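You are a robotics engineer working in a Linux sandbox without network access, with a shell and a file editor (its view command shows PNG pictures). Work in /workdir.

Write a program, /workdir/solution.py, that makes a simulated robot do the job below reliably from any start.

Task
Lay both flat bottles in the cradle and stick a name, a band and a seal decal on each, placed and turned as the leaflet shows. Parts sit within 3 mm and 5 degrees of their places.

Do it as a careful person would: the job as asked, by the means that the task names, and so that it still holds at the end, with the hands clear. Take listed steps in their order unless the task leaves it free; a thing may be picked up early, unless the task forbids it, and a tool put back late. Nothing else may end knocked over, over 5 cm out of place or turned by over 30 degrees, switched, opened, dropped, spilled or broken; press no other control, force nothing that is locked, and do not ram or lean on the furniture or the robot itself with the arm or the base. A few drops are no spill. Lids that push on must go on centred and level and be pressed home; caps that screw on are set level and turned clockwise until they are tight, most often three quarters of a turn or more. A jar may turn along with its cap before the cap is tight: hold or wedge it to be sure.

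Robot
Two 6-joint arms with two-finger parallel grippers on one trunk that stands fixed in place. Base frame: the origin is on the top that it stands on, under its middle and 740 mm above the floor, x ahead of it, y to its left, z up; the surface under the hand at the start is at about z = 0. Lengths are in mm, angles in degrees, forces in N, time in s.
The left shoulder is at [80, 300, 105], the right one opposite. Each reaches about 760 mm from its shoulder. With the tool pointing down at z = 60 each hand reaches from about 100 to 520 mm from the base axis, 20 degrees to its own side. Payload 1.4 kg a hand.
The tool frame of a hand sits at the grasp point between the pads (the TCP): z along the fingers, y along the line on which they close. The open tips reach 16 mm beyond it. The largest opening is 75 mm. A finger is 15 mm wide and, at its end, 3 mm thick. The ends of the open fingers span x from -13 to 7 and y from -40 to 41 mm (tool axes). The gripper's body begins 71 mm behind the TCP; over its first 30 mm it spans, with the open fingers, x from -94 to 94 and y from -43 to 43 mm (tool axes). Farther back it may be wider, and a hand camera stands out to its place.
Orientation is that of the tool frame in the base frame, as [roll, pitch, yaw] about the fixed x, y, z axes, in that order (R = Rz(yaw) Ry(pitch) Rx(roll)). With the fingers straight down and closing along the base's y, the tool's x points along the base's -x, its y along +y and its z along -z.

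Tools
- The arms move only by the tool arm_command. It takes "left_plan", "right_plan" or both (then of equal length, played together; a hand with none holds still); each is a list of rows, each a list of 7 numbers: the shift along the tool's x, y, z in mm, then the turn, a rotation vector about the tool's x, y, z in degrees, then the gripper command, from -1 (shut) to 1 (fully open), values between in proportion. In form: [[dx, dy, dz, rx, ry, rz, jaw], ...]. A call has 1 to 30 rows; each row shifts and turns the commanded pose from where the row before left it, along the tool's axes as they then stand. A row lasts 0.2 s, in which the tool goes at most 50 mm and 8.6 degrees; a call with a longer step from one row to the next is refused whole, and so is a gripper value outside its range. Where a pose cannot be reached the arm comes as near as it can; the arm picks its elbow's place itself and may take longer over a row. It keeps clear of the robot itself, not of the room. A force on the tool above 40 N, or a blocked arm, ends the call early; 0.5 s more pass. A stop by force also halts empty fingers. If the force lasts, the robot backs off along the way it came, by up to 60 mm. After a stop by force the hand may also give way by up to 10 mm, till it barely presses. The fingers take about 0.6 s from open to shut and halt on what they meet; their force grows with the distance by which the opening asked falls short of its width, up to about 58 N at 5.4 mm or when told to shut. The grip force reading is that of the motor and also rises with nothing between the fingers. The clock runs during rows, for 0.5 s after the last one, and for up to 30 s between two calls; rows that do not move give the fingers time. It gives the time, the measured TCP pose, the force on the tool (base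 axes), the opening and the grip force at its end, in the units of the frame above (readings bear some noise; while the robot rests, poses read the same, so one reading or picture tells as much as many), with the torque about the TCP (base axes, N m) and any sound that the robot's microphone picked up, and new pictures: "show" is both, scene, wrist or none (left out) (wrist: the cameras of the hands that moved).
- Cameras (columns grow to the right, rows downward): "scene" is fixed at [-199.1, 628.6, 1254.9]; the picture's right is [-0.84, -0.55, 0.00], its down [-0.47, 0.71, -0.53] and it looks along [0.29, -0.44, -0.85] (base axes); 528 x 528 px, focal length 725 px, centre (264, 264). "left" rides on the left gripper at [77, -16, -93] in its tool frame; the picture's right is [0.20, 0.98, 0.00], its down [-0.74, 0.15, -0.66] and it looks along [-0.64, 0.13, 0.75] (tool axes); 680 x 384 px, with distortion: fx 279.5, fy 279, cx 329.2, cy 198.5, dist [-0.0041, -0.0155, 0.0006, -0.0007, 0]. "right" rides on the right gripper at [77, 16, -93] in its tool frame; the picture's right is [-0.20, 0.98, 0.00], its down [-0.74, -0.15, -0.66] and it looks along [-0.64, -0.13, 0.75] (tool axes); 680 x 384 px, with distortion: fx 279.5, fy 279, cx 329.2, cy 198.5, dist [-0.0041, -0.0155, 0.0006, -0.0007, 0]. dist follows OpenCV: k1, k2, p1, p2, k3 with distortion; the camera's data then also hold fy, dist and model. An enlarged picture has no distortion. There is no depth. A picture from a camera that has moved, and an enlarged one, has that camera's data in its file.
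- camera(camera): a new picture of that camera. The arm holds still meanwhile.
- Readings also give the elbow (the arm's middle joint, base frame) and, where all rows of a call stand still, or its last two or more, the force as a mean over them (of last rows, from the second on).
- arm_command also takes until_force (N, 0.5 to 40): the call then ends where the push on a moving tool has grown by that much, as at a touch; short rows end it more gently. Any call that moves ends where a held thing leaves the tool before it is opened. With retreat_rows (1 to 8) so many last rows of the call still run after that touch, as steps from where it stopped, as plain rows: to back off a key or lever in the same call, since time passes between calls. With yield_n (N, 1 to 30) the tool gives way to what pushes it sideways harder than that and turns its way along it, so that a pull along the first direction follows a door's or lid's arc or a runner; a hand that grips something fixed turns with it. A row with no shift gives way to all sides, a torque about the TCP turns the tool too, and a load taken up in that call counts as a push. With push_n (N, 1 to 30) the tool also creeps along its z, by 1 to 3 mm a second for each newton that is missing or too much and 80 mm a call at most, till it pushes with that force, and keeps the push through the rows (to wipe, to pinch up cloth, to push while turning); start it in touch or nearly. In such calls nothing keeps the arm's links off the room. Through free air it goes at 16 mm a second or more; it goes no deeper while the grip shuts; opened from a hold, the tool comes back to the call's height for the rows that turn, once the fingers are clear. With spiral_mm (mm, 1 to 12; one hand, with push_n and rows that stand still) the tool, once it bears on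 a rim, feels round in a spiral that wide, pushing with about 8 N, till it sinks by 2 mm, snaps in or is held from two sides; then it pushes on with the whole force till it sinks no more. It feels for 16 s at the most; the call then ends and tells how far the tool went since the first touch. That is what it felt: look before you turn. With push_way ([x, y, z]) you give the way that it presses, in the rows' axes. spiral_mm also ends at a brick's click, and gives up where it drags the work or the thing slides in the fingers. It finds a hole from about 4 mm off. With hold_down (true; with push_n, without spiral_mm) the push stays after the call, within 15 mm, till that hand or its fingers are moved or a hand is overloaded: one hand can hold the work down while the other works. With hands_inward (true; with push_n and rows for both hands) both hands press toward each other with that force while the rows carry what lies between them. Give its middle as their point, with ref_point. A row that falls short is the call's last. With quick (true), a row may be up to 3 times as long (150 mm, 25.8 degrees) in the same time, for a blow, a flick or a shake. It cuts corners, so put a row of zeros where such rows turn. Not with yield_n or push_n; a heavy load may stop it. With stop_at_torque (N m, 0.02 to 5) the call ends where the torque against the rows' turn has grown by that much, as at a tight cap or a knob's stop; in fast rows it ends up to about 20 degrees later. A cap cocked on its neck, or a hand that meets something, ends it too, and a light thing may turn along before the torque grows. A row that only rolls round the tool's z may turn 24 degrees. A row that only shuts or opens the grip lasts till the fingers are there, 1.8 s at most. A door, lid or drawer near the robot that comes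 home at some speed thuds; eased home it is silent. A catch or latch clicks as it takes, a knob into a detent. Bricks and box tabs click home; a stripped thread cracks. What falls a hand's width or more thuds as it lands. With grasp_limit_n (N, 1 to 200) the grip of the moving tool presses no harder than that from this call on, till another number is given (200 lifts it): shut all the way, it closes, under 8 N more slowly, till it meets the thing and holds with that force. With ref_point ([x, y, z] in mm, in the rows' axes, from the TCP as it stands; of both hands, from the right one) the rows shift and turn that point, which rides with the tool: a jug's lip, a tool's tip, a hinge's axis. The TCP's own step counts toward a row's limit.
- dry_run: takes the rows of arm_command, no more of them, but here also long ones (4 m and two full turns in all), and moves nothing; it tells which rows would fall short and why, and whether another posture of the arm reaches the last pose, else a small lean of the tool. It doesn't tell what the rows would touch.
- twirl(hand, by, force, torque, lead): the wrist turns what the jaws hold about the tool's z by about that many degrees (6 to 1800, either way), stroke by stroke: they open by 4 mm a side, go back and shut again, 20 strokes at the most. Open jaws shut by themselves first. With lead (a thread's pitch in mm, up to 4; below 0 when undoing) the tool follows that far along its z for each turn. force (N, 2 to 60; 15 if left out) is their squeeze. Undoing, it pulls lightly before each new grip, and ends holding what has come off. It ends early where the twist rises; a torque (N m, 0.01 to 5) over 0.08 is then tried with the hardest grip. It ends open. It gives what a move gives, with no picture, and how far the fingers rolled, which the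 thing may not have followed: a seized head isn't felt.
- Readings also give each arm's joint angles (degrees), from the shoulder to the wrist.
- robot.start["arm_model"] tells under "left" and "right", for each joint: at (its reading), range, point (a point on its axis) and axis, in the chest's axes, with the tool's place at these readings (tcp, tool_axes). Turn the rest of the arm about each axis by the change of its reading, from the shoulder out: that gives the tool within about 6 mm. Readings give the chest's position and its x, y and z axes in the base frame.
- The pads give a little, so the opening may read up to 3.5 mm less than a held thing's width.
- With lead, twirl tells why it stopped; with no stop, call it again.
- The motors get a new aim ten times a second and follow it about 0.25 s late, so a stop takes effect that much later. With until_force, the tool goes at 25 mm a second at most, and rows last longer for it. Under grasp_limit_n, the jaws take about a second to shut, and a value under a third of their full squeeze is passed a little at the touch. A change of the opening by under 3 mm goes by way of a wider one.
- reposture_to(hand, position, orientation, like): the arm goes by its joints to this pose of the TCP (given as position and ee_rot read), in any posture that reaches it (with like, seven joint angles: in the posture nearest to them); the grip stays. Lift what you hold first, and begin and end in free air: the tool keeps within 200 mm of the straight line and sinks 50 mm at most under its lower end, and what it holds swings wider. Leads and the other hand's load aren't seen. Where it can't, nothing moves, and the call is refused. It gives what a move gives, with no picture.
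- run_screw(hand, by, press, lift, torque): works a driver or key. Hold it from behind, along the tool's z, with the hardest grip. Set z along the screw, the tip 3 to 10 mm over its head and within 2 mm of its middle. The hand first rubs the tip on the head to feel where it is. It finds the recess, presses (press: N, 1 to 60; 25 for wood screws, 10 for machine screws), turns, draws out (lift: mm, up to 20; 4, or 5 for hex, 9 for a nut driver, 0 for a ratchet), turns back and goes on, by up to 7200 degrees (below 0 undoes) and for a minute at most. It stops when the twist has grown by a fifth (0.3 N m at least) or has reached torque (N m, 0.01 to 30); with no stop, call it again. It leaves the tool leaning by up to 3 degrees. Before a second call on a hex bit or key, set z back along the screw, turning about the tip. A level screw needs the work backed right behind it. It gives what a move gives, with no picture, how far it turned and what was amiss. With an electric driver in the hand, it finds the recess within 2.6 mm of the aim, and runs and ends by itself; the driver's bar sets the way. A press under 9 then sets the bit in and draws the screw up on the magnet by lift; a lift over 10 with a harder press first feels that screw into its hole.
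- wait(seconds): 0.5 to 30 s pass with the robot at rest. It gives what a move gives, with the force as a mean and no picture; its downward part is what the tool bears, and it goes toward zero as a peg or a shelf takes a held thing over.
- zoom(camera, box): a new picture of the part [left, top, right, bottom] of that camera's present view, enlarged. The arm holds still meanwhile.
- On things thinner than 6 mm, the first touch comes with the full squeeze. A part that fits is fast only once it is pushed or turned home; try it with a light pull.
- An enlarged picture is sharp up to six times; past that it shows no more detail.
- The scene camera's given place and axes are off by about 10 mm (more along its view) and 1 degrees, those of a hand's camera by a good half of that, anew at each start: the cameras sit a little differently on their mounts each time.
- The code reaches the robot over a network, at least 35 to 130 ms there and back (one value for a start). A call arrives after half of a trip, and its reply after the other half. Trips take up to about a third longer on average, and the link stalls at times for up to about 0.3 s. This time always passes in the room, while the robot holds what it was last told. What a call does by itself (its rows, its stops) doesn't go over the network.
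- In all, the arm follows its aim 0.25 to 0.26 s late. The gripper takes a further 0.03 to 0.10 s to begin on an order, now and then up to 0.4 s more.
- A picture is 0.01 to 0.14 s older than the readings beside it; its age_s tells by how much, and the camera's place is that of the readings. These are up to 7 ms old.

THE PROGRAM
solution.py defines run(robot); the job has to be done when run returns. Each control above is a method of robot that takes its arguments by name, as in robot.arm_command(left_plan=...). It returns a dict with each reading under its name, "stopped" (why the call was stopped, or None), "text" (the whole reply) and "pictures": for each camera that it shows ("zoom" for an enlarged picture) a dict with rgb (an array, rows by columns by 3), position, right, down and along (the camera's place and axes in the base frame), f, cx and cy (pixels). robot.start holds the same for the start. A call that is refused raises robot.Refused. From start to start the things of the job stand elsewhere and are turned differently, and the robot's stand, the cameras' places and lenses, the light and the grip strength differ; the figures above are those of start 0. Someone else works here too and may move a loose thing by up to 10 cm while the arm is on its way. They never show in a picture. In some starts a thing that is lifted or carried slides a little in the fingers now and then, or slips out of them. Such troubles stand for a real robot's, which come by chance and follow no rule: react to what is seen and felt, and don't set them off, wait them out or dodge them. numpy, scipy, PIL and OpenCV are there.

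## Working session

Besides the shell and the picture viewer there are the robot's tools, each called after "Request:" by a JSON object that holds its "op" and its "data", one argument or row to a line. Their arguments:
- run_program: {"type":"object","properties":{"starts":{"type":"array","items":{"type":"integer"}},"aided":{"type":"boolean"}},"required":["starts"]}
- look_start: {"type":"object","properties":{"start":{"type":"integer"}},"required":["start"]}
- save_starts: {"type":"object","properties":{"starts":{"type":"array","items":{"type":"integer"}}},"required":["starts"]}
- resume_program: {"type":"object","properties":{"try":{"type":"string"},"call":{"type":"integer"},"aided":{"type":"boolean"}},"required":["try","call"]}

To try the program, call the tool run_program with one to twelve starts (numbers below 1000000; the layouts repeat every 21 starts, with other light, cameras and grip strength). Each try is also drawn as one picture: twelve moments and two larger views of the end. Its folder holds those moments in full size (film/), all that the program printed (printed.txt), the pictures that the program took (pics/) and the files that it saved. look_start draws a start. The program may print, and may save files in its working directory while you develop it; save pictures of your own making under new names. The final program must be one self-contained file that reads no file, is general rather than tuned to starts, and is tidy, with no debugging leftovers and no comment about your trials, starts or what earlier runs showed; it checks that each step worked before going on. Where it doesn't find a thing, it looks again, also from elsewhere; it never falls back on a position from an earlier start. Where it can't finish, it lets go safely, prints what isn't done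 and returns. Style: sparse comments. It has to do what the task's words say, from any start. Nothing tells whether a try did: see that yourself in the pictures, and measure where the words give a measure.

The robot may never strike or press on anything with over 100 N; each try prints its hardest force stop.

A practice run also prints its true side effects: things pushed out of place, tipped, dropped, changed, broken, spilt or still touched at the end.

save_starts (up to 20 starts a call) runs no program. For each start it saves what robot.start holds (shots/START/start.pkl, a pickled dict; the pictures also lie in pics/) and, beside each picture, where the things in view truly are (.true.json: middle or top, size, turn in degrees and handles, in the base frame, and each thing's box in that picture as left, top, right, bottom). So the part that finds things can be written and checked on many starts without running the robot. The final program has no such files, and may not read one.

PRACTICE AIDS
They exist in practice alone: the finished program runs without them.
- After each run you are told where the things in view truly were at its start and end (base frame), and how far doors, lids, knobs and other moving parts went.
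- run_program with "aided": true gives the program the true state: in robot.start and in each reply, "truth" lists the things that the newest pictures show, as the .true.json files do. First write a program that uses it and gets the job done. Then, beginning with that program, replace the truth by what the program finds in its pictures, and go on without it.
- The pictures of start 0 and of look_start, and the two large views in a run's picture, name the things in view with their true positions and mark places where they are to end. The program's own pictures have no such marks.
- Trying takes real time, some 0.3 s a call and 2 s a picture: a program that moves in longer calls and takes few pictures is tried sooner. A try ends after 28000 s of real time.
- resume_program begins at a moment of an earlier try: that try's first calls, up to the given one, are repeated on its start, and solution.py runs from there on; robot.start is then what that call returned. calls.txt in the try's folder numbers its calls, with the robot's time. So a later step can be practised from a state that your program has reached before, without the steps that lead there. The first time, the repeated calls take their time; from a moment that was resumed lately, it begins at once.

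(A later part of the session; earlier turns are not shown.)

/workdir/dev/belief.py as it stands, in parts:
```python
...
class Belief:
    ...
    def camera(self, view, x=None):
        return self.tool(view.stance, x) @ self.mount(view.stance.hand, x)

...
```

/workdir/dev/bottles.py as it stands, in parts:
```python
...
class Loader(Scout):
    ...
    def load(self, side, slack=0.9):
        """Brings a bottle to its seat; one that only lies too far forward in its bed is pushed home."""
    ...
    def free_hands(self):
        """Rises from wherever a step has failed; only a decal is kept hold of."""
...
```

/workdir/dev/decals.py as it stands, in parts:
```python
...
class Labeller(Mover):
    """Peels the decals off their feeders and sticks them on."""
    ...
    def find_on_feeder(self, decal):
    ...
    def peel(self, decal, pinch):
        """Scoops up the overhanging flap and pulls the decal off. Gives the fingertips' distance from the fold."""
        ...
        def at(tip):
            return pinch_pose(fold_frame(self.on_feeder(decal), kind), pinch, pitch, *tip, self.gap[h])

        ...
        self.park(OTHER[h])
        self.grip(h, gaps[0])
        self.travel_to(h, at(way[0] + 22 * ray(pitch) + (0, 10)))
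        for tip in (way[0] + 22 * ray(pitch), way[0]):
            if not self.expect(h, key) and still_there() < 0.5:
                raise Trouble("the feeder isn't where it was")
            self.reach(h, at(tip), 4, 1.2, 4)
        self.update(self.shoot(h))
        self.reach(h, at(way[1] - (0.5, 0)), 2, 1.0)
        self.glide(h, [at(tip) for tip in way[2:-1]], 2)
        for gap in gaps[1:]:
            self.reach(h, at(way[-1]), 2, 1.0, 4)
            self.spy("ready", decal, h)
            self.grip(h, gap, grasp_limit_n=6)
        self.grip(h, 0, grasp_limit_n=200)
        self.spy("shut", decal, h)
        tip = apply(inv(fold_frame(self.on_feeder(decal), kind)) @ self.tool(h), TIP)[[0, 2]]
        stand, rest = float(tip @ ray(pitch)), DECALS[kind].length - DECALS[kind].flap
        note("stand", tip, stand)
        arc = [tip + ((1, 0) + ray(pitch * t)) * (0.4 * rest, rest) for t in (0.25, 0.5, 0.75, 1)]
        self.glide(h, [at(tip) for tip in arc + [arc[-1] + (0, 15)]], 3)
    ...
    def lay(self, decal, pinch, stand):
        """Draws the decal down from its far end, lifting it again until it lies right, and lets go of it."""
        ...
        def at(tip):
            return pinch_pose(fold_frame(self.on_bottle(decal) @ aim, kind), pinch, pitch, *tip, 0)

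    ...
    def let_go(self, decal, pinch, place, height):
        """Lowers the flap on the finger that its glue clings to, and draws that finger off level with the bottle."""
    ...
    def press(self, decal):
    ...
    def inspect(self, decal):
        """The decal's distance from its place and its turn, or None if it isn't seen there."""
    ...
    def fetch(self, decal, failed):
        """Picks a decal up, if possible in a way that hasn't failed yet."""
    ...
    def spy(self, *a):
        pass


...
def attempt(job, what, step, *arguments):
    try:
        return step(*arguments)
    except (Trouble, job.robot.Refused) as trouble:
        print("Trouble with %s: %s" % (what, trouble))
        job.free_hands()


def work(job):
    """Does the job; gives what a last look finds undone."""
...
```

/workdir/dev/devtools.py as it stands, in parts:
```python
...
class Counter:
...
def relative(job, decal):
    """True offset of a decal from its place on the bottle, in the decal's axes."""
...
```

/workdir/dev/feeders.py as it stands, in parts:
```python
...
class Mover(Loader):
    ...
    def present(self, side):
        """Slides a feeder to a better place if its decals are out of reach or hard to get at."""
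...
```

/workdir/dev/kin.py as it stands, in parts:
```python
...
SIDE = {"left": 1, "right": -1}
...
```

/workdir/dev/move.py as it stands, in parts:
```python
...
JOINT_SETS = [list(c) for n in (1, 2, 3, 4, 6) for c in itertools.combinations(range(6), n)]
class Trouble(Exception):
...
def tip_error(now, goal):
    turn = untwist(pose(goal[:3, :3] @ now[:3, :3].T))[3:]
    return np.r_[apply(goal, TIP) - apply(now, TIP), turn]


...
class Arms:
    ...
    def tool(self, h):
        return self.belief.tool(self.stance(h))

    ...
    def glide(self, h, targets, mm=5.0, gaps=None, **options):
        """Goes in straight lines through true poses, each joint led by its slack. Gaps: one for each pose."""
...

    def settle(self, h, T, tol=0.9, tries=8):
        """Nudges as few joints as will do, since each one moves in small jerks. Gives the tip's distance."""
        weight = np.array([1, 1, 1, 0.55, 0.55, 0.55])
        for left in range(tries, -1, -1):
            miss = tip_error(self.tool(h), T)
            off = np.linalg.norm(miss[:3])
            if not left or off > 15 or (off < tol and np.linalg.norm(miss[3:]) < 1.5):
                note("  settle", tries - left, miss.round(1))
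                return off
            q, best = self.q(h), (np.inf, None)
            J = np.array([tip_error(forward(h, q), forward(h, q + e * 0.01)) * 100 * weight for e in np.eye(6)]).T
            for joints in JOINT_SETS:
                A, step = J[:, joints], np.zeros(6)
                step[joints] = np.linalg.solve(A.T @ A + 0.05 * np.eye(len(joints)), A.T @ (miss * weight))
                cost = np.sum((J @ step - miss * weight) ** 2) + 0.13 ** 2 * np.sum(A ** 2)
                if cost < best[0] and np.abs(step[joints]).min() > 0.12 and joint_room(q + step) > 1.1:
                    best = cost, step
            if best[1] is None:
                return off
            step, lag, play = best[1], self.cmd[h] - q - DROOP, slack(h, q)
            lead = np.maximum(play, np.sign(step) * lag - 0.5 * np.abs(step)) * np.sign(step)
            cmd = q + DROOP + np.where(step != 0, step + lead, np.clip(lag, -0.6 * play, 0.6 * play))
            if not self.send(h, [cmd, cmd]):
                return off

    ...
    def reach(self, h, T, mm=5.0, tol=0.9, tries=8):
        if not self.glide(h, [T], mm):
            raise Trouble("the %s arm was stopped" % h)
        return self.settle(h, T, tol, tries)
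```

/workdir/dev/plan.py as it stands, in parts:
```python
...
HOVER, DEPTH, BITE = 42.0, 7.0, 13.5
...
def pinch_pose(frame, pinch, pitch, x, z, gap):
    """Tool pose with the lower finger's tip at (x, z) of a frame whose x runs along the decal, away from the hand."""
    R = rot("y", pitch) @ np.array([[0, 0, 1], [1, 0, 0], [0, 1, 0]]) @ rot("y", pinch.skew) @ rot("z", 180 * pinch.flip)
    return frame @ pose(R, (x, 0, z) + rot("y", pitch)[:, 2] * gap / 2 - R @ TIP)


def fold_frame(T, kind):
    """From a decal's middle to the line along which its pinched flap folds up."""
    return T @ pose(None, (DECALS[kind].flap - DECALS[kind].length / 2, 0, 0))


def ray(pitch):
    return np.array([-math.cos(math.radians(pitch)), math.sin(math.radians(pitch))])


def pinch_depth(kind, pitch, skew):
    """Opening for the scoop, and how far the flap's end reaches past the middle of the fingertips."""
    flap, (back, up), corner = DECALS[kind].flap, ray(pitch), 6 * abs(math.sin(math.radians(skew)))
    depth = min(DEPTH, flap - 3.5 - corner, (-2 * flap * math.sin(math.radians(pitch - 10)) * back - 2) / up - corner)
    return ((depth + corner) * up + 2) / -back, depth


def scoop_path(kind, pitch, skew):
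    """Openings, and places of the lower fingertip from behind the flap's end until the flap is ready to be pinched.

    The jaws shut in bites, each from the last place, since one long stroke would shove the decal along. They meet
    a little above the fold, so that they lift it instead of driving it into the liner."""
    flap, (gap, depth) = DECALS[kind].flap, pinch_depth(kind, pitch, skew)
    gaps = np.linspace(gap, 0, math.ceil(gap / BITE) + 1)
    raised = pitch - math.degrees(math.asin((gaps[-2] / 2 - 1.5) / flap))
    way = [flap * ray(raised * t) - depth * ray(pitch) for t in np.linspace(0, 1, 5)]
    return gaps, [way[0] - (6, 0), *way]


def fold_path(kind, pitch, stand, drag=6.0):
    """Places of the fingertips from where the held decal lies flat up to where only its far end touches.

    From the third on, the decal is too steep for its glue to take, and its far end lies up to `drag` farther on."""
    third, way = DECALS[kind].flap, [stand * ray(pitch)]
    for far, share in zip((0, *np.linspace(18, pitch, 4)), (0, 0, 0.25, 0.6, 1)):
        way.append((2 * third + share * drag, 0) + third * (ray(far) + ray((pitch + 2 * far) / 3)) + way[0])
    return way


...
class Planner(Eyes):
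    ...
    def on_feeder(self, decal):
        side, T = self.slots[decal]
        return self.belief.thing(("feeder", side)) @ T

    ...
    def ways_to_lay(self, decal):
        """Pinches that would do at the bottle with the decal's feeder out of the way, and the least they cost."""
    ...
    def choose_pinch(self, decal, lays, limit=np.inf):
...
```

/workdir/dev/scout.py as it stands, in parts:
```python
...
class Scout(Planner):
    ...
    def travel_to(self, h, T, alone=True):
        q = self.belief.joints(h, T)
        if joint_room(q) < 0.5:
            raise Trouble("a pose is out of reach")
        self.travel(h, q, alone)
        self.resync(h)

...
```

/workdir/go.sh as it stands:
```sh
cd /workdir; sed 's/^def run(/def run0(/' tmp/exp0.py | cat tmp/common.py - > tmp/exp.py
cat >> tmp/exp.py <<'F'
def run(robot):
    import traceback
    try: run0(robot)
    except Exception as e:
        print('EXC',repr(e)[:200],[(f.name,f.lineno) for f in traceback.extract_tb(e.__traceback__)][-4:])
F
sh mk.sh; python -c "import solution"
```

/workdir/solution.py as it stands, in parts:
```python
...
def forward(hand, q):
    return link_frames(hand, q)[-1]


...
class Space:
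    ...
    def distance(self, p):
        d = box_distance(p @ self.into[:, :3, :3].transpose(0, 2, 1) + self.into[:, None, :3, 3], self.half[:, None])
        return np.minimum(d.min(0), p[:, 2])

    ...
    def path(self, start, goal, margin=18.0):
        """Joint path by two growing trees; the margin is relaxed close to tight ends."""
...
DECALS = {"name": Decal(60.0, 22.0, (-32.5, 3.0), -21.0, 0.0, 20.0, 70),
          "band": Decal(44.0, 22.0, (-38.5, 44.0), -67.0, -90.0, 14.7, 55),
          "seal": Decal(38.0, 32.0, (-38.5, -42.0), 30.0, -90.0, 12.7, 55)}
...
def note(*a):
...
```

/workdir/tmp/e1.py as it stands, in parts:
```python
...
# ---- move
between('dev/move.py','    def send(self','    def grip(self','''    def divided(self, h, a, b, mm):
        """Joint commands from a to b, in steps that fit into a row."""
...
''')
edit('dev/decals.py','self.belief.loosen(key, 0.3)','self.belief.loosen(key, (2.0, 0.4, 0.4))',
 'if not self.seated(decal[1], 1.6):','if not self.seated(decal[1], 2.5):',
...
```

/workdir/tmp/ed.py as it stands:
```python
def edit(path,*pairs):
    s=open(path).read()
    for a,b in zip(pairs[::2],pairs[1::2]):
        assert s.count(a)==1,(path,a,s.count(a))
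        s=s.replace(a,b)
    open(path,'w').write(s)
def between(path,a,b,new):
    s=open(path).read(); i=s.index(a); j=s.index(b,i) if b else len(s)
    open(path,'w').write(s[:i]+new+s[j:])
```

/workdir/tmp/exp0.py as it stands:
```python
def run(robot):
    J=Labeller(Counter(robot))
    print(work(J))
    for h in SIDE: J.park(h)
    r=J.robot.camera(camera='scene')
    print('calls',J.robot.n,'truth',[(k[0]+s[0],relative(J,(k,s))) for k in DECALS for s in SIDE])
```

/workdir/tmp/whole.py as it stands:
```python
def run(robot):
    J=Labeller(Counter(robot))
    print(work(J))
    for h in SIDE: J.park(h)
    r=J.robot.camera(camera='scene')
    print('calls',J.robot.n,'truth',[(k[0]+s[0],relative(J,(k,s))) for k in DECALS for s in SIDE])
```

```bash
cd /workdir; python - <<'E'
import sys; sys.path.insert(0,'tmp')
from ed import *
between('dev/move.py','    def settle(self','            for joints in JOINT_SETS:','''    def settle(self, h, T, tol=0.9, tries=8, care=(1, 1, 1)):
        """Nudges as few joints as will do, since each one moves in small jerks. Gives the tip's distance.

        Care: how much a miss counts along each of the tool's axes."""
        weight = np.diag([1, 1, 1, 0.55, 0.55, 0.55])
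        weight[:3, :3] = np.diag(care) @ T[:3, :3].T
        for left in range(tries, -1, -1):
            miss = weight @ tip_error(self.tool(h), T)
            off = np.linalg.norm(miss[:3])
            note("    try", miss.round(1))
            if not left or off > 15 or (off < tol and np.linalg.norm(miss[3:]) < 0.85 / min(care)):
                note("  settle", tries - left, miss.round(1))
                return off
            q, best = self.q(h), (np.inf, None)
            J = np.array([weight @ tip_error(forward(h, q), forward(h, q + e * 0.01)) * 100 for e in np.eye(6)]).T
''')
edit('dev/move.py','A.T @ (miss * weight))','A.T @ miss)','(J @ step - miss * weight)','(J @ step - miss)')
between('dev/plan.py','def scoop_path','def fold_path','''def scoop_path(kind, pitch, skew):
    """Openings, and places of the lower fingertip from behind the flap's end until the flap is ready to be pinched.

    The jaws shut in bites, each from the last place, since one long stroke would shove the decal along. They meet
    a little above the fold, so that they lift it instead of driving it into the liner."""
    flap, (least, depth) = DECALS[kind].flap, pinch_depth(kind, pitch, skew)
    bites, cos = math.ceil(least / BITE), -ray(pitch)[0]
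    gaps = np.linspace(min(bites * BITE, least + 3.5 / cos), 0, bites + 1)
    raised = max(pitch - math.degrees(math.asin(min((gaps[-2] / 2 - 1.2) / flap, 1))), 8)
    way = [flap * ray(raised * t) - depth * ray(pitch) for t in np.linspace(0, 1, 4)]
    way[0] -= (2.5, 0.6 * (gaps[0] - least) * cos)
    return gaps, [way[0] - (4, 0), *way]


''')
edit('dev/decals.py','''        self.reach(h, at(way[1] - (0.5, 0)), 2, 1.0)
        self.glide(h, [at(tip) for tip in way[2:-1]], 2)
        for gap in gaps[1:]:
            self.reach(h, at(way[-1]), 2, 1.0, 4)
''','''        self.reach(h, at(way[1]), 2, 1.2)
        for gap in gaps[1:]:
            self.glide(h, [at(tip) for tip in way[2 if gap == gaps[1] else -1:]], 2)
            self.settle(h, at(way[-1]), 1.1, 8, (0.4, 1, 0.5))
''')
E
cp tmp/whole.py tmp/exp0.py; sh go.sh; python - <<'E'
from solution import *
for kind in DECALS:
  for p,sk in ((30,0),(35,15),(50,0),(50,30),(55,0),(70,0)):
    if p<=DECALS[kind].steepest:
        g,w=scoop_path(kind,p,sk); n=ray(p)[::-1]*(1,-1)
        print(kind,p,sk,np.round(pinch_depth(kind,p,sk),1),g.round(1),np.array(w[1:]).round(1).tolist(),'upper',(w[1]+n*g[0]).round(1),'delta',(w[-1]@n+g[-2]/2).round(1))
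E
```

```text
name 30 0 [6.4 7. ] [10.4  0. ] [[-16.4, -5.6], [-13.8, -1.4], [-13.5, 0.8], [-12.9, 2.8]] upper [-11.2   3.4] delta 1.2
name 35 15 [8.4 7. ] [12.7  0. ] [[-16.8, -6.1], [-14.1, -1.7], [-13.7, 0.6], [-13.1, 2.8]] upper [-9.5  4.3] delta 1.2
name 50 0 [11.5  7. ] [13.5  0. ] [[-18.0, -6.2], [-15.1, -1.4], [-14.0, 2.3], [-12.1, 5.8]] upper [-7.7  2.5] delta 1.2
name 50 30 [15.  7.] [20.5 10.2  0. ] [[-18.0, -7.5], [-15.0, -0.9], [-13.5, 3.3], [-11.1, 7.1]] upper [-2.3  5.7] delta 1.2
name 55 0 [13.5  7. ] [13.5  0. ] [[-18.5, -5.7], [-15.5, -1.2], [-14.0, 3.0], [-11.6, 6.8]] upper [-7.4  2. ] delta 1.2
name 70 0 [25.1  7. ] [27.  13.5  0. ] [[-20.1, -7.0], [-16.6, -0.4], [-13.8, 5.2], [-9.4, 9.6]] upper [5.3 2.3] delta 1.2
band 30 0 [6.4 7. ] [10.4  0. ] [[-11.1, -5.6], [-8.6, -2.3], [-8.4, -1.1], [-8.2, 0.1]] upper [-5.9  3.4] delta 1.2
band 35 15 [8.4 7. ] [12.7  0. ] [[-11.5, -6.1], [-8.9, -2.8], [-8.8, -1.5], [-8.5, -0.3]] upper [-4.2  4.3] delta 1.2
band 50 0 [11.5  7. ] [13.5  0. ] [[-12.7, -6.2], [-10.0, -3.0], [-9.4, -0.7], [-8.5, 1.5]] upper [-2.4  2.5] delta 1.2
band 50 30 [15.  7.] [20.5 10.2  0. ] [[-12.7, -7.5], [-9.9, -2.4], [-9.0, 0.4], [-7.6, 3.0]] upper [3.  5.7] delta 1.2
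band 55 0 [13.5  7. ] [13.5  0. ] [[-13.2, -5.7], [-10.4, -2.9], [-9.6, -0.3], [-8.3, 2.2]] upper [-2.1  2. ] delta 1.2
seal 30 0 [6.4 7. ] [10.4  0. ] [[-9.1, -5.6], [-6.6, -2.6], [-6.5, -1.8], [-6.4, -0.9]] upper [-3.9  3.4] delta 1.2
seal 35 15 [8.4 7. ] [12.7  0. ] [[-9.5, -6.1], [-6.9, -3.2], [-6.9, -2.4], [-6.7, -1.6]] upper [-2.2  4.3] delta 1.2
seal 50 0 [11.5  7. ] [13.5  0. ] [[-10.7, -6.2], [-8.1, -3.6], [-7.7, -1.8], [-7.1, -0.2]] upper [-0.4  2.5] delta 1.2
seal 50 30 [14.1  6.2] [19.5  9.8  0. ] [[-11.2, -6.8], [-8.5, -2.3], [-7.8, 0.0], [-6.6, 2.2]] upper [3.7 5.7] delta 1.2
seal 55 0 [13.5  7. ] [13.5  0. ] [[-11.2, -5.7], [-8.5, -3.6], [-8.0, -1.5], [-7.1, 0.4]] upper [-0.1  2. ] delta 1.2
```

```bash
cd /workdir; python - <<'E'
import sys; sys.path.insert(0,'tmp')
from ed import *
between('dev/decals.py','    def fetch(self','    def spy(self','''    def fetch(self, decal, failed):
        """Picks a decal up, if possible in a way that hasn't failed yet. Gives also where it lay."""
        self.find_on_feeder(decal)
        lays = [(least + 25 * failed.count(pinch[:3]), extra + 25 * failed.count(pinch[:3]), pinch)
                for least, extra, pinch in self.ways_to_lay(decal)]
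        cost, pinch = self.choose_pinch(decal, sorted(lays))
        if pinch is None:
            self.present(self.slots[decal][0])
            raise Trouble("no hand can carry it there")
        note(decal, cost, pinch)
        failed.append(pinch[:3])
        stand, source = self.peel(decal, pinch), self.on_feeder(decal)
        del self.slots[decal]
        return pinch, stand, source

    def give_up(self, decal, pinch, stand, source):
        """Lays a decal back where it came from."""
        arc, frame = fold_path(decal[0], pinch.pick, stand, 0), fold_frame(source, decal[0])
        way = [pinch_pose(frame, pinch, pinch.pick, *tip, 0) for tip in (arc[-1] + (0, 22), *arc[::-1])]
        try:
            self.travel_to(pinch.hand, way[0])
            self.glide(pinch.hand, way, 3)
            self.let_go(decal, pinch._replace(lay=pinch.pick), source, 0)
        finally:
            self.holding.clear()

    def stick(self, decal):
        failed, pinch, reason = [], None, "it isn't to be seen on the bottle"
        self.load(decal[1], 1.2)
        for _ in range(8):
            try:
                if decal in self.slots:
                    pinch, stand, source = self.fetch(decal, failed)
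                if self.holding:
                    self.lay(decal, pinch, stand)
                if not self.inspect(decal):
                    break
                return self.press(decal)
            except Trouble as trouble:
                note("TROUBLE", decal, trouble)
                reason = trouble
                self.free_hands()
                if pinch:
                    pinch = pinch._replace(lay=min(pinch.lay + 5, 90))
        if self.holding:
            self.give_up(decal, pinch, stand, source)
        raise Trouble(reason)

''')
open('dev/decals.py','a').write('''

def finish_job(job):
    try:
        undone = work(job)
    except (Trouble, job.robot.Refused) as trouble:
        undone = ["no bottle is laid or labelled, since %s" % trouble]
    for h in SIDE:
        attempt(job, "the %s arm" % h, job.park, h)
    print("Not done: %s." % "; ".join(undone) if undone else "Both bottles lie in the cradle with their three decals.")
''')
open('tmp/whole.py','w').write('''def run(robot):
    J=Labeller(Counter(robot))
    finish_job(J)
    r=J.robot.camera(camera='scene')
    print('calls',J.robot.n,[(k[0]+s[0],*(relative(J,(k,s)) or (0,0))[:2]) for k in DECALS for s in SIDE] if J.robot.truth else '')
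''')
E
cp tmp/whole.py tmp/exp0.py; sh go.sh
```

```text
(no output)
```

Request:
{"op": "run_program", "data": {
  "starts": [63,64,66,67,70,71,72,74,75,78,80,81],
  "aided": true
}}

```text
start 63: the program ran to its end; ended at 1444 s after 841 calls; force stops 0; side effects: none; picture: runs/101_start63/film.png
truly, at the start (base frame, mm): flat red bottle middle [265.0, 335.0, 17.0], turned -60.0 degrees; band decal middle [239.0, 124.0, 75.0], turned 30.0 degrees; name decal middle [265.0, 91.0, 75.0], turned -60.0 degrees; blue seal decal middle [282.0, 49.0, 75.0], turned 30.0 degrees; flat red bottle middle [325.0, -428.0, 17.0], turned -90.0 degrees; band decal middle [217.0, -252.0, 75.0], turned -13.0 degrees; name decal middle [213.0, -293.0, 75.0], turned -103.0 degrees; green seal decal middle [197.0, -335.0, 75.0], turned -13.0 degrees; decal feeder middle [244.0, -303.0, 38.0], turned -103.0 degrees; decal squeegee middle [315.0, -60.0, 30.0], turned -90.0 degrees; leaflet middle [511.0, -38.0, 133.0], turned -97.0 degrees; decal feeder middle [294.0, 105.0, 38.0], turned -60.0 degrees; name decal carton middle [560.0, -390.0, 35.0], turned -87.0 degrees; seal decal carton middle [550.0, -565.0, 35.0], turned -95.0 degrees
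truly, at the end (base frame, mm): flat red bottle middle [167.0, 9.0, 43.0], turned -90.0 degrees; band decal middle [100.0, 9.0, 60.0], turned -90.0 degrees; name decal middle [145.0, 8.0, 60.0], turned -90.0 degrees; blue seal decal middle [198.0, 9.0, 60.0], turned -90.0 degrees; flat red bottle middle [168.0, -128.0, 43.0], turned -90.0 degrees; band decal middle [101.0, -128.0, 60.0], turned -90.0 degrees; name decal middle [148.0, -127.0, 60.0], turned -90.0 degrees; green seal decal middle [197.0, -128.0, 60.0], turned -90.0 degrees; decal feeder middle [241.0, -306.0, 38.0], turned -103.0 degrees; seal decal carton middle [550.0, -565.0, 35.0], turned -95.0 degrees; name decal carton middle [560.0, -390.0, 35.0], turned -87.0 degrees
Both bottles lie in the cradle with their three decals.
calls 841 [('nl', [-1.0, -1.0], 0), ('nr', [1.0, 1.0], 0), ('bl', [0.0, 0.0], 0), ('br', [0.0, 0.0], 0), ('sl', [0.0, 1.0], 0), ('sr', [0.0, -1.0], 0)]

start 64: the program ran to its end; ended at 1368 s after 795 calls; force stops 0; side effects: none; picture: runs/101_start64/film.png
truly, at the start (base frame, mm): flat red bottle middle [241.0, 342.0, 17.0], turned -62.0 degrees; band decal middle [232.0, 172.0, 75.0], turned 37.0 degrees; name decal middle [261.0, 143.0, 75.0], turned -53.0 degrees; blue seal decal middle [283.0, 103.0, 75.0], turned 37.0 degrees; flat red bottle middle [241.0, -416.0, 17.0], turned -57.0 degrees; band decal middle [291.0, -192.0, 75.0], turned -14.0 degrees; name decal middle [287.0, -233.0, 75.0], turned -104.0 degrees; green seal decal middle [270.0, -275.0, 75.0], turned -14.0 degrees; decal feeder middle [318.0, -244.0, 38.0], turned -104.0 degrees; decal feeder middle [289.0, 160.0, 38.0], turned -53.0 degrees; name decal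 carton middle [560.0, -340.0, 35.0], turned -87.0 degrees; leaflet middle [496.0, 77.0, 133.0], turned -97.0 degrees; seal decal carton middle [550.0, -515.0, 35.0], turned -95.0 degrees; decal squeegee middle [315.0, -10.0, 30.0], turned -90.0 degrees
truly, at the end (base frame, mm): flat red bottle middle [167.0, 59.0, 43.0], turned -90.0 degrees; band decal middle [101.0, 58.0, 60.0], turned -90.0 degrees; name decal middle [146.0, 58.0, 60.0], turned -91.0 degrees; blue seal decal middle [197.0, 58.0, 60.0], turned -90.0 degrees; flat red bottle middle [168.0, -77.0, 43.0], turned -90.0 degrees; band decal middle [101.0, -77.0, 60.0], turned -90.0 degrees; name decal middle [146.0, -78.0, 60.0], turned -90.0 degrees; green seal decal middle [198.0, -77.0, 60.0], turned -90.0 degrees; decal feeder middle [317.0, -246.0, 38.0], turned -103.0 degrees; seal decal carton middle [550.0, -515.0, 35.0], turned -95.0 degrees; decal feeder middle [289.0, 160.0, 38.0], turned -53.0 degrees; name decal carton middle [560.0, -340.0, 35.0], turned -87.0 degrees
Both bottles lie in the cradle with their three decals.
calls 795 [('nl', [0.0, -1.0], -1), ('nr', [-1.0, -1.0], 0), ('bl', [1.0, 1.0], 0), ('br', [0.0, 0.0], 0), ('sl', [1.0, 0.0], 0), ('sr', [0.0, 0.0], 0)]

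start 66: the program ran to its end; ended at 1486 s after 854 calls; force stops 0; side effects: none; picture: runs/101_start66/film.png
truly, at the start (base frame, mm): flat red bottle middle [280.0, 294.0, 17.0], turned -98.0 degrees; band decal middle [129.0, 201.0, 75.0], turned 9.0 degrees; name decal middle [142.0, 161.0, 75.0], turned -81.0 degrees; blue seal decal middle [143.0, 116.0, 75.0], turned 9.0 degrees; flat red bottle middle [299.0, -386.0, 17.0], turned -103.0 degrees; band decal middle [274.0, -153.0, 75.0], turned -24.0 degrees; name decal middle [263.0, -193.0, 75.0], turned -114.0 degrees; green seal decal middle [239.0, -231.0, 75.0], turned -24.0 degrees; decal feeder middle [291.0, -209.0, 38.0], turned -114.0 degrees; name decal carton middle [560.0, -390.0, 35.0], turned -87.0 degrees; decal feeder middle [174.0, 163.0, 38.0], turned -81.0 degrees; decal squeegee middle [315.0, -60.0, 30.0], turned -90.0 degrees; leaflet middle [502.0, -46.0, 133.0], turned -86.0 degrees; seal decal carton middle [550.0, -565.0, 35.0], turned -95.0 degrees
truly, at the end (base frame, mm): flat red bottle middle [168.0, 8.0, 43.0], turned -90.0 degrees; band decal middle [102.0, 8.0, 60.0], turned -90.0 degrees; name decal middle [148.0, 8.0, 60.0], turned -90.0 degrees; blue seal decal middle [198.0, 9.0, 60.0], turned -90.0 degrees; flat red bottle middle [169.0, -128.0, 43.0], turned -90.0 degrees; band decal middle [102.0, -129.0, 60.0], turned -90.0 degrees; name decal middle [148.0, -127.0, 60.0], turned -90.0 degrees; green seal decal middle [199.0, -128.0, 60.0], turned -90.0 degrees; decal feeder middle [286.0, -206.0, 38.0], turned -115.0 degrees; seal decal carton middle [550.0, -565.0, 35.0], turned -95.0 degrees; name decal carton middle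 [560.0, -390.0, 35.0], turned -87.0 degrees; decal feeder middle [192.0, 165.0, 38.0], turned -96.0 degrees
794 TROUBLE the feeder doesn't slide
Both bottles lie in the cradle with their three decals.
calls 854 [('nl', [1.0, 0.0], 0), ('nr', [0.0, 1.0], 0), ('bl', [0.0, 1.0], 0), ('br', [1.0, 0.0], 0), ('sl', [-1.0, 0.0], 0), ('sr', [0.0, 0.0], 0)]

start 67: the program ran to its end; ended at 1411 s after 846 calls; force stops 0; side effects: none; picture: runs/101_start67/film.png
truly, at the start (base frame, mm): flat red bottle middle [314.0, 345.0, 17.0], turned -78.0 degrees; band decal middle [194.0, 223.0, 75.0], turned -4.0 degrees; name decal middle [197.0, 182.0, 75.0], turned -94.0 degrees; blue seal decal middle [187.0, 138.0, 75.0], turned -4.0 degrees; flat red bottle middle [270.0, -455.0, 17.0], turned -71.0 degrees; name decal middle [267.0, -225.0, 75.0], turned -97.0 degrees; green seal decal middle [255.0, -269.0, 75.0], turned -7.0 degrees; decal feeder middle [299.0, -232.0, 38.0], turned -97.0 degrees; name decal carton middle [560.0, -390.0, 35.0], turned -87.0 degrees; decal feeder middle [229.0, 176.0, 38.0], turned -94.0 degrees; leaflet middle [512.0, -58.0, 133.0], turned -87.0 degrees; seal decal carton middle [550.0, -565.0, 35.0], turned -95.0 degrees
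truly, at the end (base frame, mm): flat red bottle middle [168.0, 9.0, 43.0], turned -90.0 degrees; band decal middle [101.0, 8.0, 60.0], turned -90.0 degrees; name decal middle [148.0, 9.0, 60.0], turned -90.0 degrees; blue seal decal middle [199.0, 7.0, 60.0], turned -89.0 degrees; flat red bottle middle [168.0, -127.0, 43.0], turned -90.0 degrees; band decal middle [102.0, -127.0, 60.0], turned -90.0 degrees; name decal middle [147.0, -127.0, 60.0], turned -90.0 degrees; green seal decal middle [198.0, -127.0, 60.0], turned -90.0 degrees; decal feeder middle [303.0, -241.0, 38.0], turned -97.0 degrees; seal decal carton middle [550.0, -565.0, 35.0], turned -95.0 degrees; decal feeder middle [229.0, 177.0, 38.0], turned -94.0 degrees; name decal carton middle [560.0, -390.0, 35.0], turned -87.0 degrees
113 TROUBLE the right arm was stopped on its way
113 TROUBLE the right arm was stopped on its way
Both bottles lie in the cradle with their three decals.
calls 846 [('nl', [1.0, 0.0], 0), ('nr', [0.0, 0.0], 0), ('bl', [1.0, 0.0], 0), ('br', [0.0, 1.0], 0), ('sl', [2.0, 1.0], 1), ('sr', [0.0, 0.0], 0)]

start 70: the program ran to its end; ended at 1407 s after 853 calls; force stops 0; side effects: none; picture: runs/101_start70/film.png
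truly, at the start (base frame, mm): flat red bottle middle [345.0, 309.0, 17.0], turned -59.0 degrees; band decal middle [83.0, 162.0, 75.0], turned 35.0 degrees; name decal middle [112.0, 132.0, 75.0], turned -55.0 degrees; blue seal decal middle [133.0, 92.0, 75.0], turned 35.0 degrees; flat red bottle middle [247.0, -464.0, 17.0], turned -61.0 degrees; band decal middle [207.0, -276.0, 75.0], turned 37.0 degrees; name decal middle [237.0, -305.0, 75.0], turned -53.0 degrees; green seal decal middle [259.0, -344.0, 75.0], turned 37.0 degrees; decal feeder middle [264.0, -287.0, 38.0], turned -53.0 degrees; name decal carton middle [560.0, -390.0, 35.0], turned -87.0 degrees; decal squeegee middle [315.0, -60.0, 30.0], turned -90.0 degrees; decal feeder middle [140.0, 148.0, 38.0], turned -55.0 degrees; leaflet middle [485.0, -1.0, 133.0], turned -97.0 degrees; seal decal carton middle [550.0, -565.0, 35.0], turned -95.0 degrees
truly, at the end (base frame, mm): flat red bottle middle [167.0, 9.0, 43.0], turned -90.0 degrees; band decal middle [101.0, 7.0, 60.0], turned -90.0 degrees; name decal middle [145.0, 9.0, 60.0], turned -91.0 degrees; blue seal decal middle [198.0, 7.0, 60.0], turned -92.0 degrees; flat red bottle middle [167.0, -128.0, 43.0], turned -90.0 degrees; band decal middle [100.0, -128.0, 60.0], turned -90.0 degrees; name decal middle [145.0, -128.0, 60.0], turned -90.0 degrees; green seal decal middle [199.0, -128.0, 60.0], turned -91.0 degrees; decal feeder middle [267.0, -284.0, 38.0], turned -54.0 degrees; seal decal carton middle [550.0, -565.0, 35.0], turned -95.0 degrees; name decal carton middle [560.0, -390.0, 35.0], turned -87.0 degrees; decal feeder middle [140.0, 148.0, 38.0], turned -55.0 degrees
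Both bottles lie in the cradle with their three decals.
calls 853 [('nl', [-1.0, 0.0], -1), ('nr', [-1.0, 0.0], 0), ('bl', [2.0, 1.0], 0), ('br', [0.0, 0.0], 0), ('sl', [2.0, 1.0], -2), ('sr', [0.0, 2.0], -1)]

start 71: the program ran to its end; ended at 1694 s after 999 calls; force stops 0; side effects: none; picture: runs/101_start71/film.png
truly, at the start (base frame, mm): flat red bottle middle [241.0, 347.0, 17.0], turned -65.0 degrees; band decal middle [231.0, 229.0, 75.0], turned 11.0 degrees; name decal middle [244.0, 190.0, 75.0], turned -79.0 degrees; blue seal decal middle [246.0, 145.0, 75.0], turned 11.0 degrees; flat red bottle middle [356.0, -270.0, 17.0], turned -64.0 degrees; band decal middle [117.0, -165.0, 75.0], turned 1.0 degrees; name decal middle [123.0, -206.0, 75.0], turned -89.0 degrees; decal feeder middle [277.0, 193.0, 38.0], turned -79.0 degrees; name decal carton middle [560.0, -290.0, 35.0], turned -87.0 degrees; seal decal carton middle [550.0, -465.0, 35.0], turned -95.0 degrees; decal feeder middle [156.0, -208.0, 38.0], turned -89.0 degrees; decal squeegee middle [315.0, 40.0, 30.0], turned -90.0 degrees; leaflet middle [448.0, 37.0, 133.0], turned -89.0 degrees
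truly, at the end (base frame, mm): flat red bottle middle [167.0, 109.0, 43.0], turned -90.0 degrees; band decal middle [101.0, 109.0, 60.0], turned -90.0 degrees; name decal middle [147.0, 110.0, 60.0], turned -90.0 degrees; blue seal decal middle [198.0, 108.0, 60.0], turned -90.0 degrees; flat red bottle middle [168.0, -28.0, 43.0], turned -90.0 degrees; band decal middle [101.0, -29.0, 60.0], turned -90.0 degrees; name decal middle [148.0, -28.0, 60.0], turned -90.0 degrees; green seal decal middle [199.0, -29.0, 60.0], turned -90.0 degrees; decal feeder middle [280.0, 203.0, 38.0], turned -79.0 degrees; seal decal carton middle [550.0, -465.0, 35.0], turned -95.0 degrees; decal feeder middle [178.0, -200.0, 38.0], turned -81.0 degrees; heel stop middle [165.0, -855.0, 39.0], turned -94.0 degrees; orange roller middle [295.0, -868.0, 20.0], turned 0.0 degrees
870 TROUBLE the feeder doesn't slide
895 TROUBLE the feeder doesn't slide
921 TROUBLE the feeder doesn't slide
946 TROUBLE the feeder doesn't slide
Both bottles lie in the cradle with their three decals.
calls 999 [('nl', [1.0, 1.0], 0), ('nr', [1.0, 0.0], 0), ('bl', [0.0, 1.0], 0), ('br', [1.0, 0.0], 0), ('sl', [1.0, 1.0], 0), ('sr', [1.0, 1.0], 0)]

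start 72: the program ran to its end; ended at 1146 s after 723 calls; force stops 0; side effects: dc band is still touched; dc seal is still touched; picture: runs/101_start72/film.png
truly, at the start (base frame, mm): flat red bottle middle [248.0, 301.0, 17.0], turned -88.0 degrees; band decal middle [121.0, 226.0, 75.0], turned -2.0 degrees; name decal middle [125.0, 185.0, 75.0], turned -92.0 degrees; blue seal decal middle [118.0, 140.0, 75.0], turned -2.0 degrees; flat red bottle middle [318.0, -441.0, 17.0], turned -92.0 degrees; band decal middle [278.0, -254.0, 75.0], turned -17.0 degrees; name decal middle [272.0, -295.0, 75.0], turned -107.0 degrees; green seal decal middle [253.0, -336.0, 75.0], turned -17.0 degrees; decal feeder middle [302.0, -307.0, 38.0], turned -107.0 degrees; name decal carton middle [560.0, -390.0, 35.0], turned -87.0 degrees; decal feeder middle [158.0, 181.0, 38.0], turned -92.0 degrees; leaflet middle [530.0, -30.0, 133.0], turned -88.0 degrees; seal decal carton middle [550.0, -565.0, 35.0], turned -95.0 degrees
truly, at the end (base frame, mm): flat red bottle middle [169.0, 8.0, 43.0], turned -90.0 degrees; band decal middle [90.0, 238.0, 67.0], turned -11.0 degrees; name decal middle [108.0, 211.0, 75.0], turned -101.0 degrees; blue seal decal middle [259.0, 508.0, 242.0], turned -40.0 degrees; flat red bottle middle [167.0, -127.0, 43.0], turned -90.0 degrees; band decal middle [99.0, -127.0, 60.0], turned -89.0 degrees; name decal middle [147.0, -127.0, 60.0], turned -93.0 degrees; green seal decal middle [256.0, -340.0, 70.0], turned -17.0 degrees; decal feeder middle [300.0, -311.0, 38.0], turned -107.0 degrees; decal feeder middle [139.0, 202.0, 38.0], turned -101.0 degrees; seal decal carton middle [550.0, -565.0,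 35.0], turned -95.0 degrees; name decal carton middle [560.0, -390.0, 35.0], turned -87.0 degrees
Trouble with the left feeder: no hand can get at the feeder
204 TROUBLE ('name', 'left') no hand can get at the feeder
209 TROUBLE ('name', 'left') no hand can get at the feeder
214 TROUBLE ('name', 'left') no hand can get at the feeder
219 TROUBLE ('name', 'left') no hand can get at the feeder
224 TROUBLE ('name', 'left') no hand can get at the feeder
229 TROUBLE ('name', 'left') no hand can get at the feeder
234 TROUBLE ('name', 'left') no hand can get at the feeder
239 TROUBLE ('name', 'left') no hand can get at the feeder
Trouble with the left name: no hand can get at the feeder
342 TROUBLE ('band', 'left') the decal is no longer on its feeder
Trouble with the left band: the decal is no longer on its feeder
513 TROUBLE ('seal', 'left') the decal doesn't come off
533 TROUBLE ('seal', 'left') the decal is no longer on its feeder
Trouble with the left seal: the decal is no longer on its feeder
Trouble with the right seal: it isn't to be seen on the bottle
Not done: the left name isn't in its place; the left band isn't in its place; the left seal isn't in its place; the right seal isn't in its place.
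calls 723 [('nl', 0, 0), ('nr', [1.0, 0.0], -3), ('bl', 0, 0), ('br', [0.0, -1.0], 1), ('sl', 0, 0), ('sr', 0, 0)]

start 74: the program ran to its end; ended at 1539 s after 938 calls; force stops 0; side effects: none; picture: runs/101_start74/film.png
truly, at the start (base frame, mm): flat red bottle middle [135.0, 467.0, 17.0], turned -93.0 degrees; band decal middle [240.0, 317.0, 75.0], turned 17.0 degrees; name decal middle [257.0, 280.0, 75.0], turned -73.0 degrees; blue seal decal middle [265.0, 235.0, 75.0], turned 17.0 degrees; flat red bottle middle [297.0, -353.0, 17.0], turned -57.0 degrees; band decal middle [163.0, -134.0, 75.0], turned -9.0 degrees; name decal middle [163.0, -175.0, 75.0], turned -99.0 degrees; green seal decal middle [149.0, -219.0, 75.0], turned -9.0 degrees; decal feeder middle [289.0, 286.0, 38.0], turned -73.0 degrees; name decal carton middle [560.0, -290.0, 35.0], turned -87.0 degrees; decal feeder middle [194.0, -183.0, 38.0], turned -99.0 degrees; seal decal carton middle [550.0, -465.0, 35.0], turned -95.0 degrees; decal squeegee middle [315.0, 40.0, 30.0], turned -90.0 degrees; leaflet middle [488.0, 77.0, 133.0], turned -86.0 degrees
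truly, at the end (base frame, mm): flat red bottle middle [167.0, 109.0, 43.0], turned -90.0 degrees; band decal middle [100.0, 109.0, 60.0], turned -90.0 degrees; name decal middle [147.0, 109.0, 60.0], turned -90.0 degrees; blue seal decal middle [198.0, 108.0, 60.0], turned -90.0 degrees; flat red bottle middle [168.0, -28.0, 43.0], turned -90.0 degrees; band decal middle [101.0, -28.0, 60.0], turned -91.0 degrees; name decal middle [147.0, -27.0, 60.0], turned -91.0 degrees; green seal decal middle [198.0, -28.0, 60.0], turned -90.0 degrees; decal feeder middle [290.0, 292.0, 38.0], turned -72.0 degrees; seal decal carton middle [550.0, -465.0, 35.0], turned -95.0 degrees; decal feeder middle [205.0, -186.0, 38.0], turned -91.0 degrees; orange roller middle [295.0, -868.0, 20.0], turned 0.0 degrees; name decal carton middle [560.0, -290.0, 35.0], turned -87.0 degrees; heel stop middle [165.0, -855.0, 39.0], turned -94.0 degrees
102 TROUBLE the bottle isn't where it was
102 TROUBLE the bottle isn't where it was
119 TROUBLE the bottle couldn't be lifted
119 TROUBLE the bottle couldn't be lifted
144 TROUBLE the right arm was stopped on its way
144 TROUBLE the right arm was stopped on its way
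906 TROUBLE the feeder doesn't slide
Both bottles lie in the cradle with their three decals.
calls 938 [('nl', [1.0, 0.0], 0), ('nr', [0.0, 1.0], -1), ('bl', [0.0, 0.0], 0), ('br', [0.0, 0.0], -1), ('sl', [1.0, 1.0], 0), ('sr', [0.0, 0.0], 0)]

start 75: the program ran to its end; ended at 1371 s after 839 calls; force stops 0; side effects: none; picture: runs/101_start75/film.png
truly, at the start (base frame, mm): flat red bottle middle [271.0, 341.0, 17.0], turned -68.0 degrees; band decal middle [255.0, 206.0, 75.0], turned 18.0 degrees; name decal middle [273.0, 169.0, 75.0], turned -72.0 degrees; blue seal decal middle [282.0, 124.0, 75.0], turned 18.0 degrees; flat red bottle middle [115.0, -485.0, 17.0], turned -79.0 degrees; band decal middle [268.0, -185.0, 75.0], turned 9.0 degrees; name decal middle [281.0, -224.0, 75.0], turned -81.0 degrees; green seal decal middle [282.0, -270.0, 75.0], turned 9.0 degrees; decal feeder middle [313.0, -222.0, 38.0], turned -81.0 degrees; decal feeder middle [305.0, 176.0, 38.0], turned -72.0 degrees; name decal carton middle [560.0, -390.0, 35.0], turned -87.0 degrees; decal squeegee middle [315.0, -60.0, 30.0], turned -90.0 degrees; leaflet middle [530.0, -24.0, 133.0], turned -89.0 degrees; seal decal carton middle [550.0, -565.0, 35.0], turned -95.0 degrees
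truly, at the end (base frame, mm): flat red bottle middle [167.0, 8.0, 43.0], turned -90.0 degrees; band decal middle [101.0, 8.0, 60.0], turned -90.0 degrees; name decal middle [147.0, 8.0, 60.0], turned -90.0 degrees; blue seal decal middle [197.0, 9.0, 60.0], turned -90.0 degrees; flat red bottle middle [167.0, -127.0, 43.0], turned -90.0 degrees; band decal middle [97.0, -129.0, 60.0], turned -91.0 degrees; name decal middle [146.0, -127.0, 60.0], turned -90.0 degrees; green seal decal middle [198.0, -128.0, 60.0], turned -90.0 degrees; decal feeder middle [318.0, -223.0, 38.0], turned -81.0 degrees; seal decal carton middle [550.0, -565.0, 35.0], turned -95.0 degrees; name decal carton middle [560.0, -390.0, 35.0], turned -87.0 degrees; decal feeder middle [305.0, 176.0, 38.0], turned -72.0 degrees
Not done: the right band isn't in its place.
calls 839 [('nl', [1.0, 0.0], 0), ('nr', [0.0, 0.0], 0), ('bl', [0.0, 1.0], 0), ('br', [2.0, -3.0], -1), ('sl', [-1.0, 0.0], 0), ('sr', [1.0, 1.0], 0)]

start 78: the program ran to its end; ended at 1067 s after 521 calls; force stops 0; side effects: none; picture: runs/101_start78/film.png
truly, at the start (base frame, mm): flat red bottle middle [211.0, 353.0, 17.0], turned -115.0 degrees; band decal middle [122.0, 204.0, 75.0], turned 30.0 degrees; name decal middle [147.0, 171.0, 75.0], turned -60.0 degrees; blue seal decal middle [164.0, 129.0, 75.0], turned 30.0 degrees; flat red bottle middle [288.0, -381.0, 17.0], turned -120.0 degrees; band decal middle [292.0, -177.0, 75.0], turned -5.0 degrees; name decal middle [294.0, -218.0, 75.0], turned -95.0 degrees; green seal decal middle [284.0, -262.0, 75.0], turned -5.0 degrees; decal feeder middle [326.0, -224.0, 38.0], turned -95.0 degrees; name decal carton middle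 [560.0, -390.0, 35.0], turned -87.0 degrees; decal feeder middle [177.0, 184.0, 38.0], turned -60.0 degrees; decal squeegee middle [315.0, -60.0, 30.0], turned -90.0 degrees; leaflet middle [496.0, -4.0, 133.0], turned -91.0 degrees; seal decal carton middle [550.0, -565.0, 35.0], turned -95.0 degrees
truly, at the end (base frame, mm): flat red bottle middle [169.0, 8.0, 43.0], turned -90.0 degrees; band decal middle [122.0, 204.0, 75.0], turned 30.0 degrees; name decal middle [147.0, 171.0, 75.0], turned -60.0 degrees; blue seal decal middle [164.0, 129.0, 75.0], turned 30.0 degrees; flat red bottle middle [108.0, -127.0, 52.0], turned -90.0 degrees; band decal middle [292.0, -177.0, 75.0], turned -5.0 degrees; name decal middle [294.0, -218.0, 75.0], turned -95.0 degrees; green seal decal middle [284.0, -262.0, 75.0], turned -5.0 degrees; decal feeder middle [326.0, -224.0, 38.0], turned -95.0 degrees; seal decal carton middle [550.0, -565.0, 35.0], turned -95.0 degrees; decal feeder middle [177.0, 184.0, 38.0], turned -60.0 degrees; name decal carton middle [560.0, -390.0, 35.0], turned -87.0 degrees
173 TROUBLE the right bottle can't be found
199 TROUBLE the right bottle can't be found
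250 TROUBLE the right bottle can't be found
276 TROUBLE the right bottle can't be found
299 TROUBLE the right bottle can't be found
322 TROUBLE the right bottle can't be found
Trouble with the right bottle: it won't lie in the cradle
Trouble with the left feeder: no hand can reach the bottle
329 TROUBLE ('name', 'left') no hand can reach the bottle
332 TROUBLE ('name', 'left') no hand can reach the bottle
335 TROUBLE ('name', 'left') no hand can reach the bottle
338 TROUBLE ('name', 'left') no hand can reach the bottle
341 TROUBLE ('name', 'left') no hand can reach the bottle
344 TROUBLE ('name', 'left') no hand can reach the bottle
347 TROUBLE ('name', 'left') no hand can reach the bottle
350 TROUBLE ('name', 'left') no hand can reach the bottle
Trouble with the left name: no hand can reach the bottle
356 TROUBLE ('band', 'left') no hand can reach the bottle
359 TROUBLE ('band', 'left') no hand can reach the bottle
362 TROUBLE ('band', 'left') no hand can reach the bottle
365 TROUBLE ('band', 'left') no hand can reach the bottle
368 TROUBLE ('band', 'left') no hand can reach the bottle
371 TROUBLE ('band', 'left') no hand can reach the bottle
374 TROUBLE ('band', 'left') no hand can reach the bottle
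377 TROUBLE ('band', 'left') no hand can reach the bottle
Trouble with the left band: no hand can reach the bottle
383 TROUBLE ('seal', 'left') no hand can reach the bottle
386 TROUBLE ('seal', 'left') no hand can reach the bottle
389 TROUBLE ('seal', 'left') no hand can reach the bottle
392 TROUBLE ('seal', 'left') no hand can reach the bottle
395 TROUBLE ('seal', 'left') no hand can reach the bottle
398 TROUBLE ('seal', 'left') no hand can reach the bottle
401 TROUBLE ('seal', 'left') no hand can reach the bottle
404 TROUBLE ('seal', 'left') no hand can reach the bottle
Trouble with the left seal: no hand can reach the bottle
Trouble with the right name: the right bottle can't be found
Trouble with the right band: the right bottle can't be found
Trouble with the right seal: the right bottle can't be found
Not done: the left name isn't in its place; the left band isn't in its place; the left seal isn't in its place; the right bottle isn't seated in the cradle; the right name isn't in its place; the right band isn't in its place; the right seal isn't in its place.
calls 521 [('nl', 0, 0), ('nr', 0, 0), ('bl', 0, 0), ('br', 0, 0), ('sl', 0, 0), ('sr', 0, 0)]

start 80: the program ran to its end; ended at 1451 s after 846 calls; force stops 0; side effects: none; picture: runs/101_start80/film.png
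truly, at the start (base frame, mm): flat red bottle middle [248.0, 346.0, 17.0], turned -73.0 degrees; band decal middle [265.0, 222.0, 75.0], turned 4.0 degrees; name decal middle [274.0, 182.0, 75.0], turned -86.0 degrees; blue seal decal middle [271.0, 136.0, 75.0], turned 4.0 degrees; flat red bottle middle [232.0, -425.0, 17.0], turned -119.0 degrees; band decal middle [258.0, -171.0, 75.0], turned -16.0 degrees; decal feeder middle [283.0, -224.0, 38.0], turned -106.0 degrees; decal feeder middle [307.0, 181.0, 38.0], turned -86.0 degrees; name decal carton middle [560.0, -390.0, 35.0], turned -87.0 degrees; decal squeegee middle [315.0, -60.0, 30.0], turned -90.0 degrees; leaflet middle [525.0, 30.0, 133.0], turned -92.0 degrees; seal decal carton middle [550.0, -565.0, 35.0], turned -95.0 degrees
truly, at the end (base frame, mm): flat red bottle middle [168.0, 8.0, 43.0], turned -90.0 degrees; band decal middle [103.0, 9.0, 60.0], turned -89.0 degrees; name decal middle [148.0, 8.0, 60.0], turned -90.0 degrees; blue seal decal middle [198.0, 8.0, 60.0], turned -90.0 degrees; flat red bottle middle [168.0, -127.0, 43.0], turned -90.0 degrees; band decal middle [101.0, -127.0, 60.0], turned -90.0 degrees; name decal middle [147.0, -128.0, 60.0], turned -90.0 degrees; green seal decal middle [199.0, -128.0, 60.0], turned -90.0 degrees; decal feeder middle [280.0, -234.0, 38.0], turned -106.0 degrees; decal feeder middle [307.0, 181.0, 38.0], turned -86.0 degrees; seal decal carton middle [550.0, -565.0, 35.0], turned -95.0 degrees; name decal carton middle [560.0, -390.0, 35.0], turned -87.0 degrees
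770 TROUBLE ('seal', 'right') the right bottle can't be made out
Both bottles lie in the cradle with their three decals.
calls 846 [('nl', [1.0, 0.0], 0), ('nr', [0.0, -1.0], 0), ('bl', [-1.0, 2.0], 1), ('br', [0.0, 0.0], 0), ('sl', [0.0, 0.0], 0), ('sr', [1.0, 1.0], 0)]

start 81: the program ran to its end; ended at 128 s after 55 calls; force stops 0; side effects: none; picture: runs/101_start81/film.png
truly, at the start (base frame, mm): flat red bottle middle [279.0, 387.0, 17.0], turned -47.0 degrees; band decal middle [234.0, 226.0, 75.0], turned 11.0 degrees; name decal middle [248.0, 187.0, 75.0], turned -79.0 degrees; blue seal decal middle [251.0, 141.0, 75.0], turned 11.0 degrees; flat red bottle middle [243.0, -385.0, 17.0], turned -72.0 degrees; band decal middle [208.0, -181.0, 75.0], turned 22.0 degrees; name decal middle [229.0, -217.0, 75.0], turned -68.0 degrees; leaflet middle [496.0, 167.0, 133.0], turned -95.0 degrees; decal feeder middle [281.0, 190.0, 38.0], turned -79.0 degrees; decal feeder middle [260.0, -208.0, 38.0], turned -68.0 degrees; name decal carton middle [560.0, -290.0, 35.0], turned -87.0 degrees; seal decal carton middle [550.0, -465.0, 35.0], turned -95.0 degrees; decal squeegee middle [315.0, 40.0, 30.0], turned -90.0 degrees
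truly, at the end (base frame, mm): flat red bottle middle [279.0, 387.0, 17.0], turned -47.0 degrees; band decal middle [234.0, 226.0, 75.0], turned 11.0 degrees; name decal middle [248.0, 187.0, 75.0], turned -79.0 degrees; blue seal decal middle [251.0, 141.0, 75.0], turned 11.0 degrees; flat red bottle middle [243.0, -385.0, 17.0], turned -72.0 degrees; band decal middle [208.0, -181.0, 75.0], turned 22.0 degrees; name decal middle [229.0, -217.0, 75.0], turned -68.0 degrees; green seal decal middle [240.0, -261.0, 75.0], turned 22.0 degrees; decal feeder middle [260.0, -208.0, 38.0], turned -68.0 degrees; seal decal carton middle [550.0, -465.0, 35.0], turned -95.0 degrees; decal feeder middle [281.0, 190.0, 38.0], turned -79.0 degrees; orange roller middle [295.0, -868.0, 20.0], turned 0.0 degrees; heel stop middle [165.0, -855.0, 39.0], turned -94.0 degrees
Not done: no bottle is laid or labelled, since the right feeder can't be made out.
calls 55 [('nl', 0, 0), ('nr', 0, 0), ('bl', 0, 0), ('br', 0, 0), ('sl', 0, 0), ('sr', 0, 0)]
```

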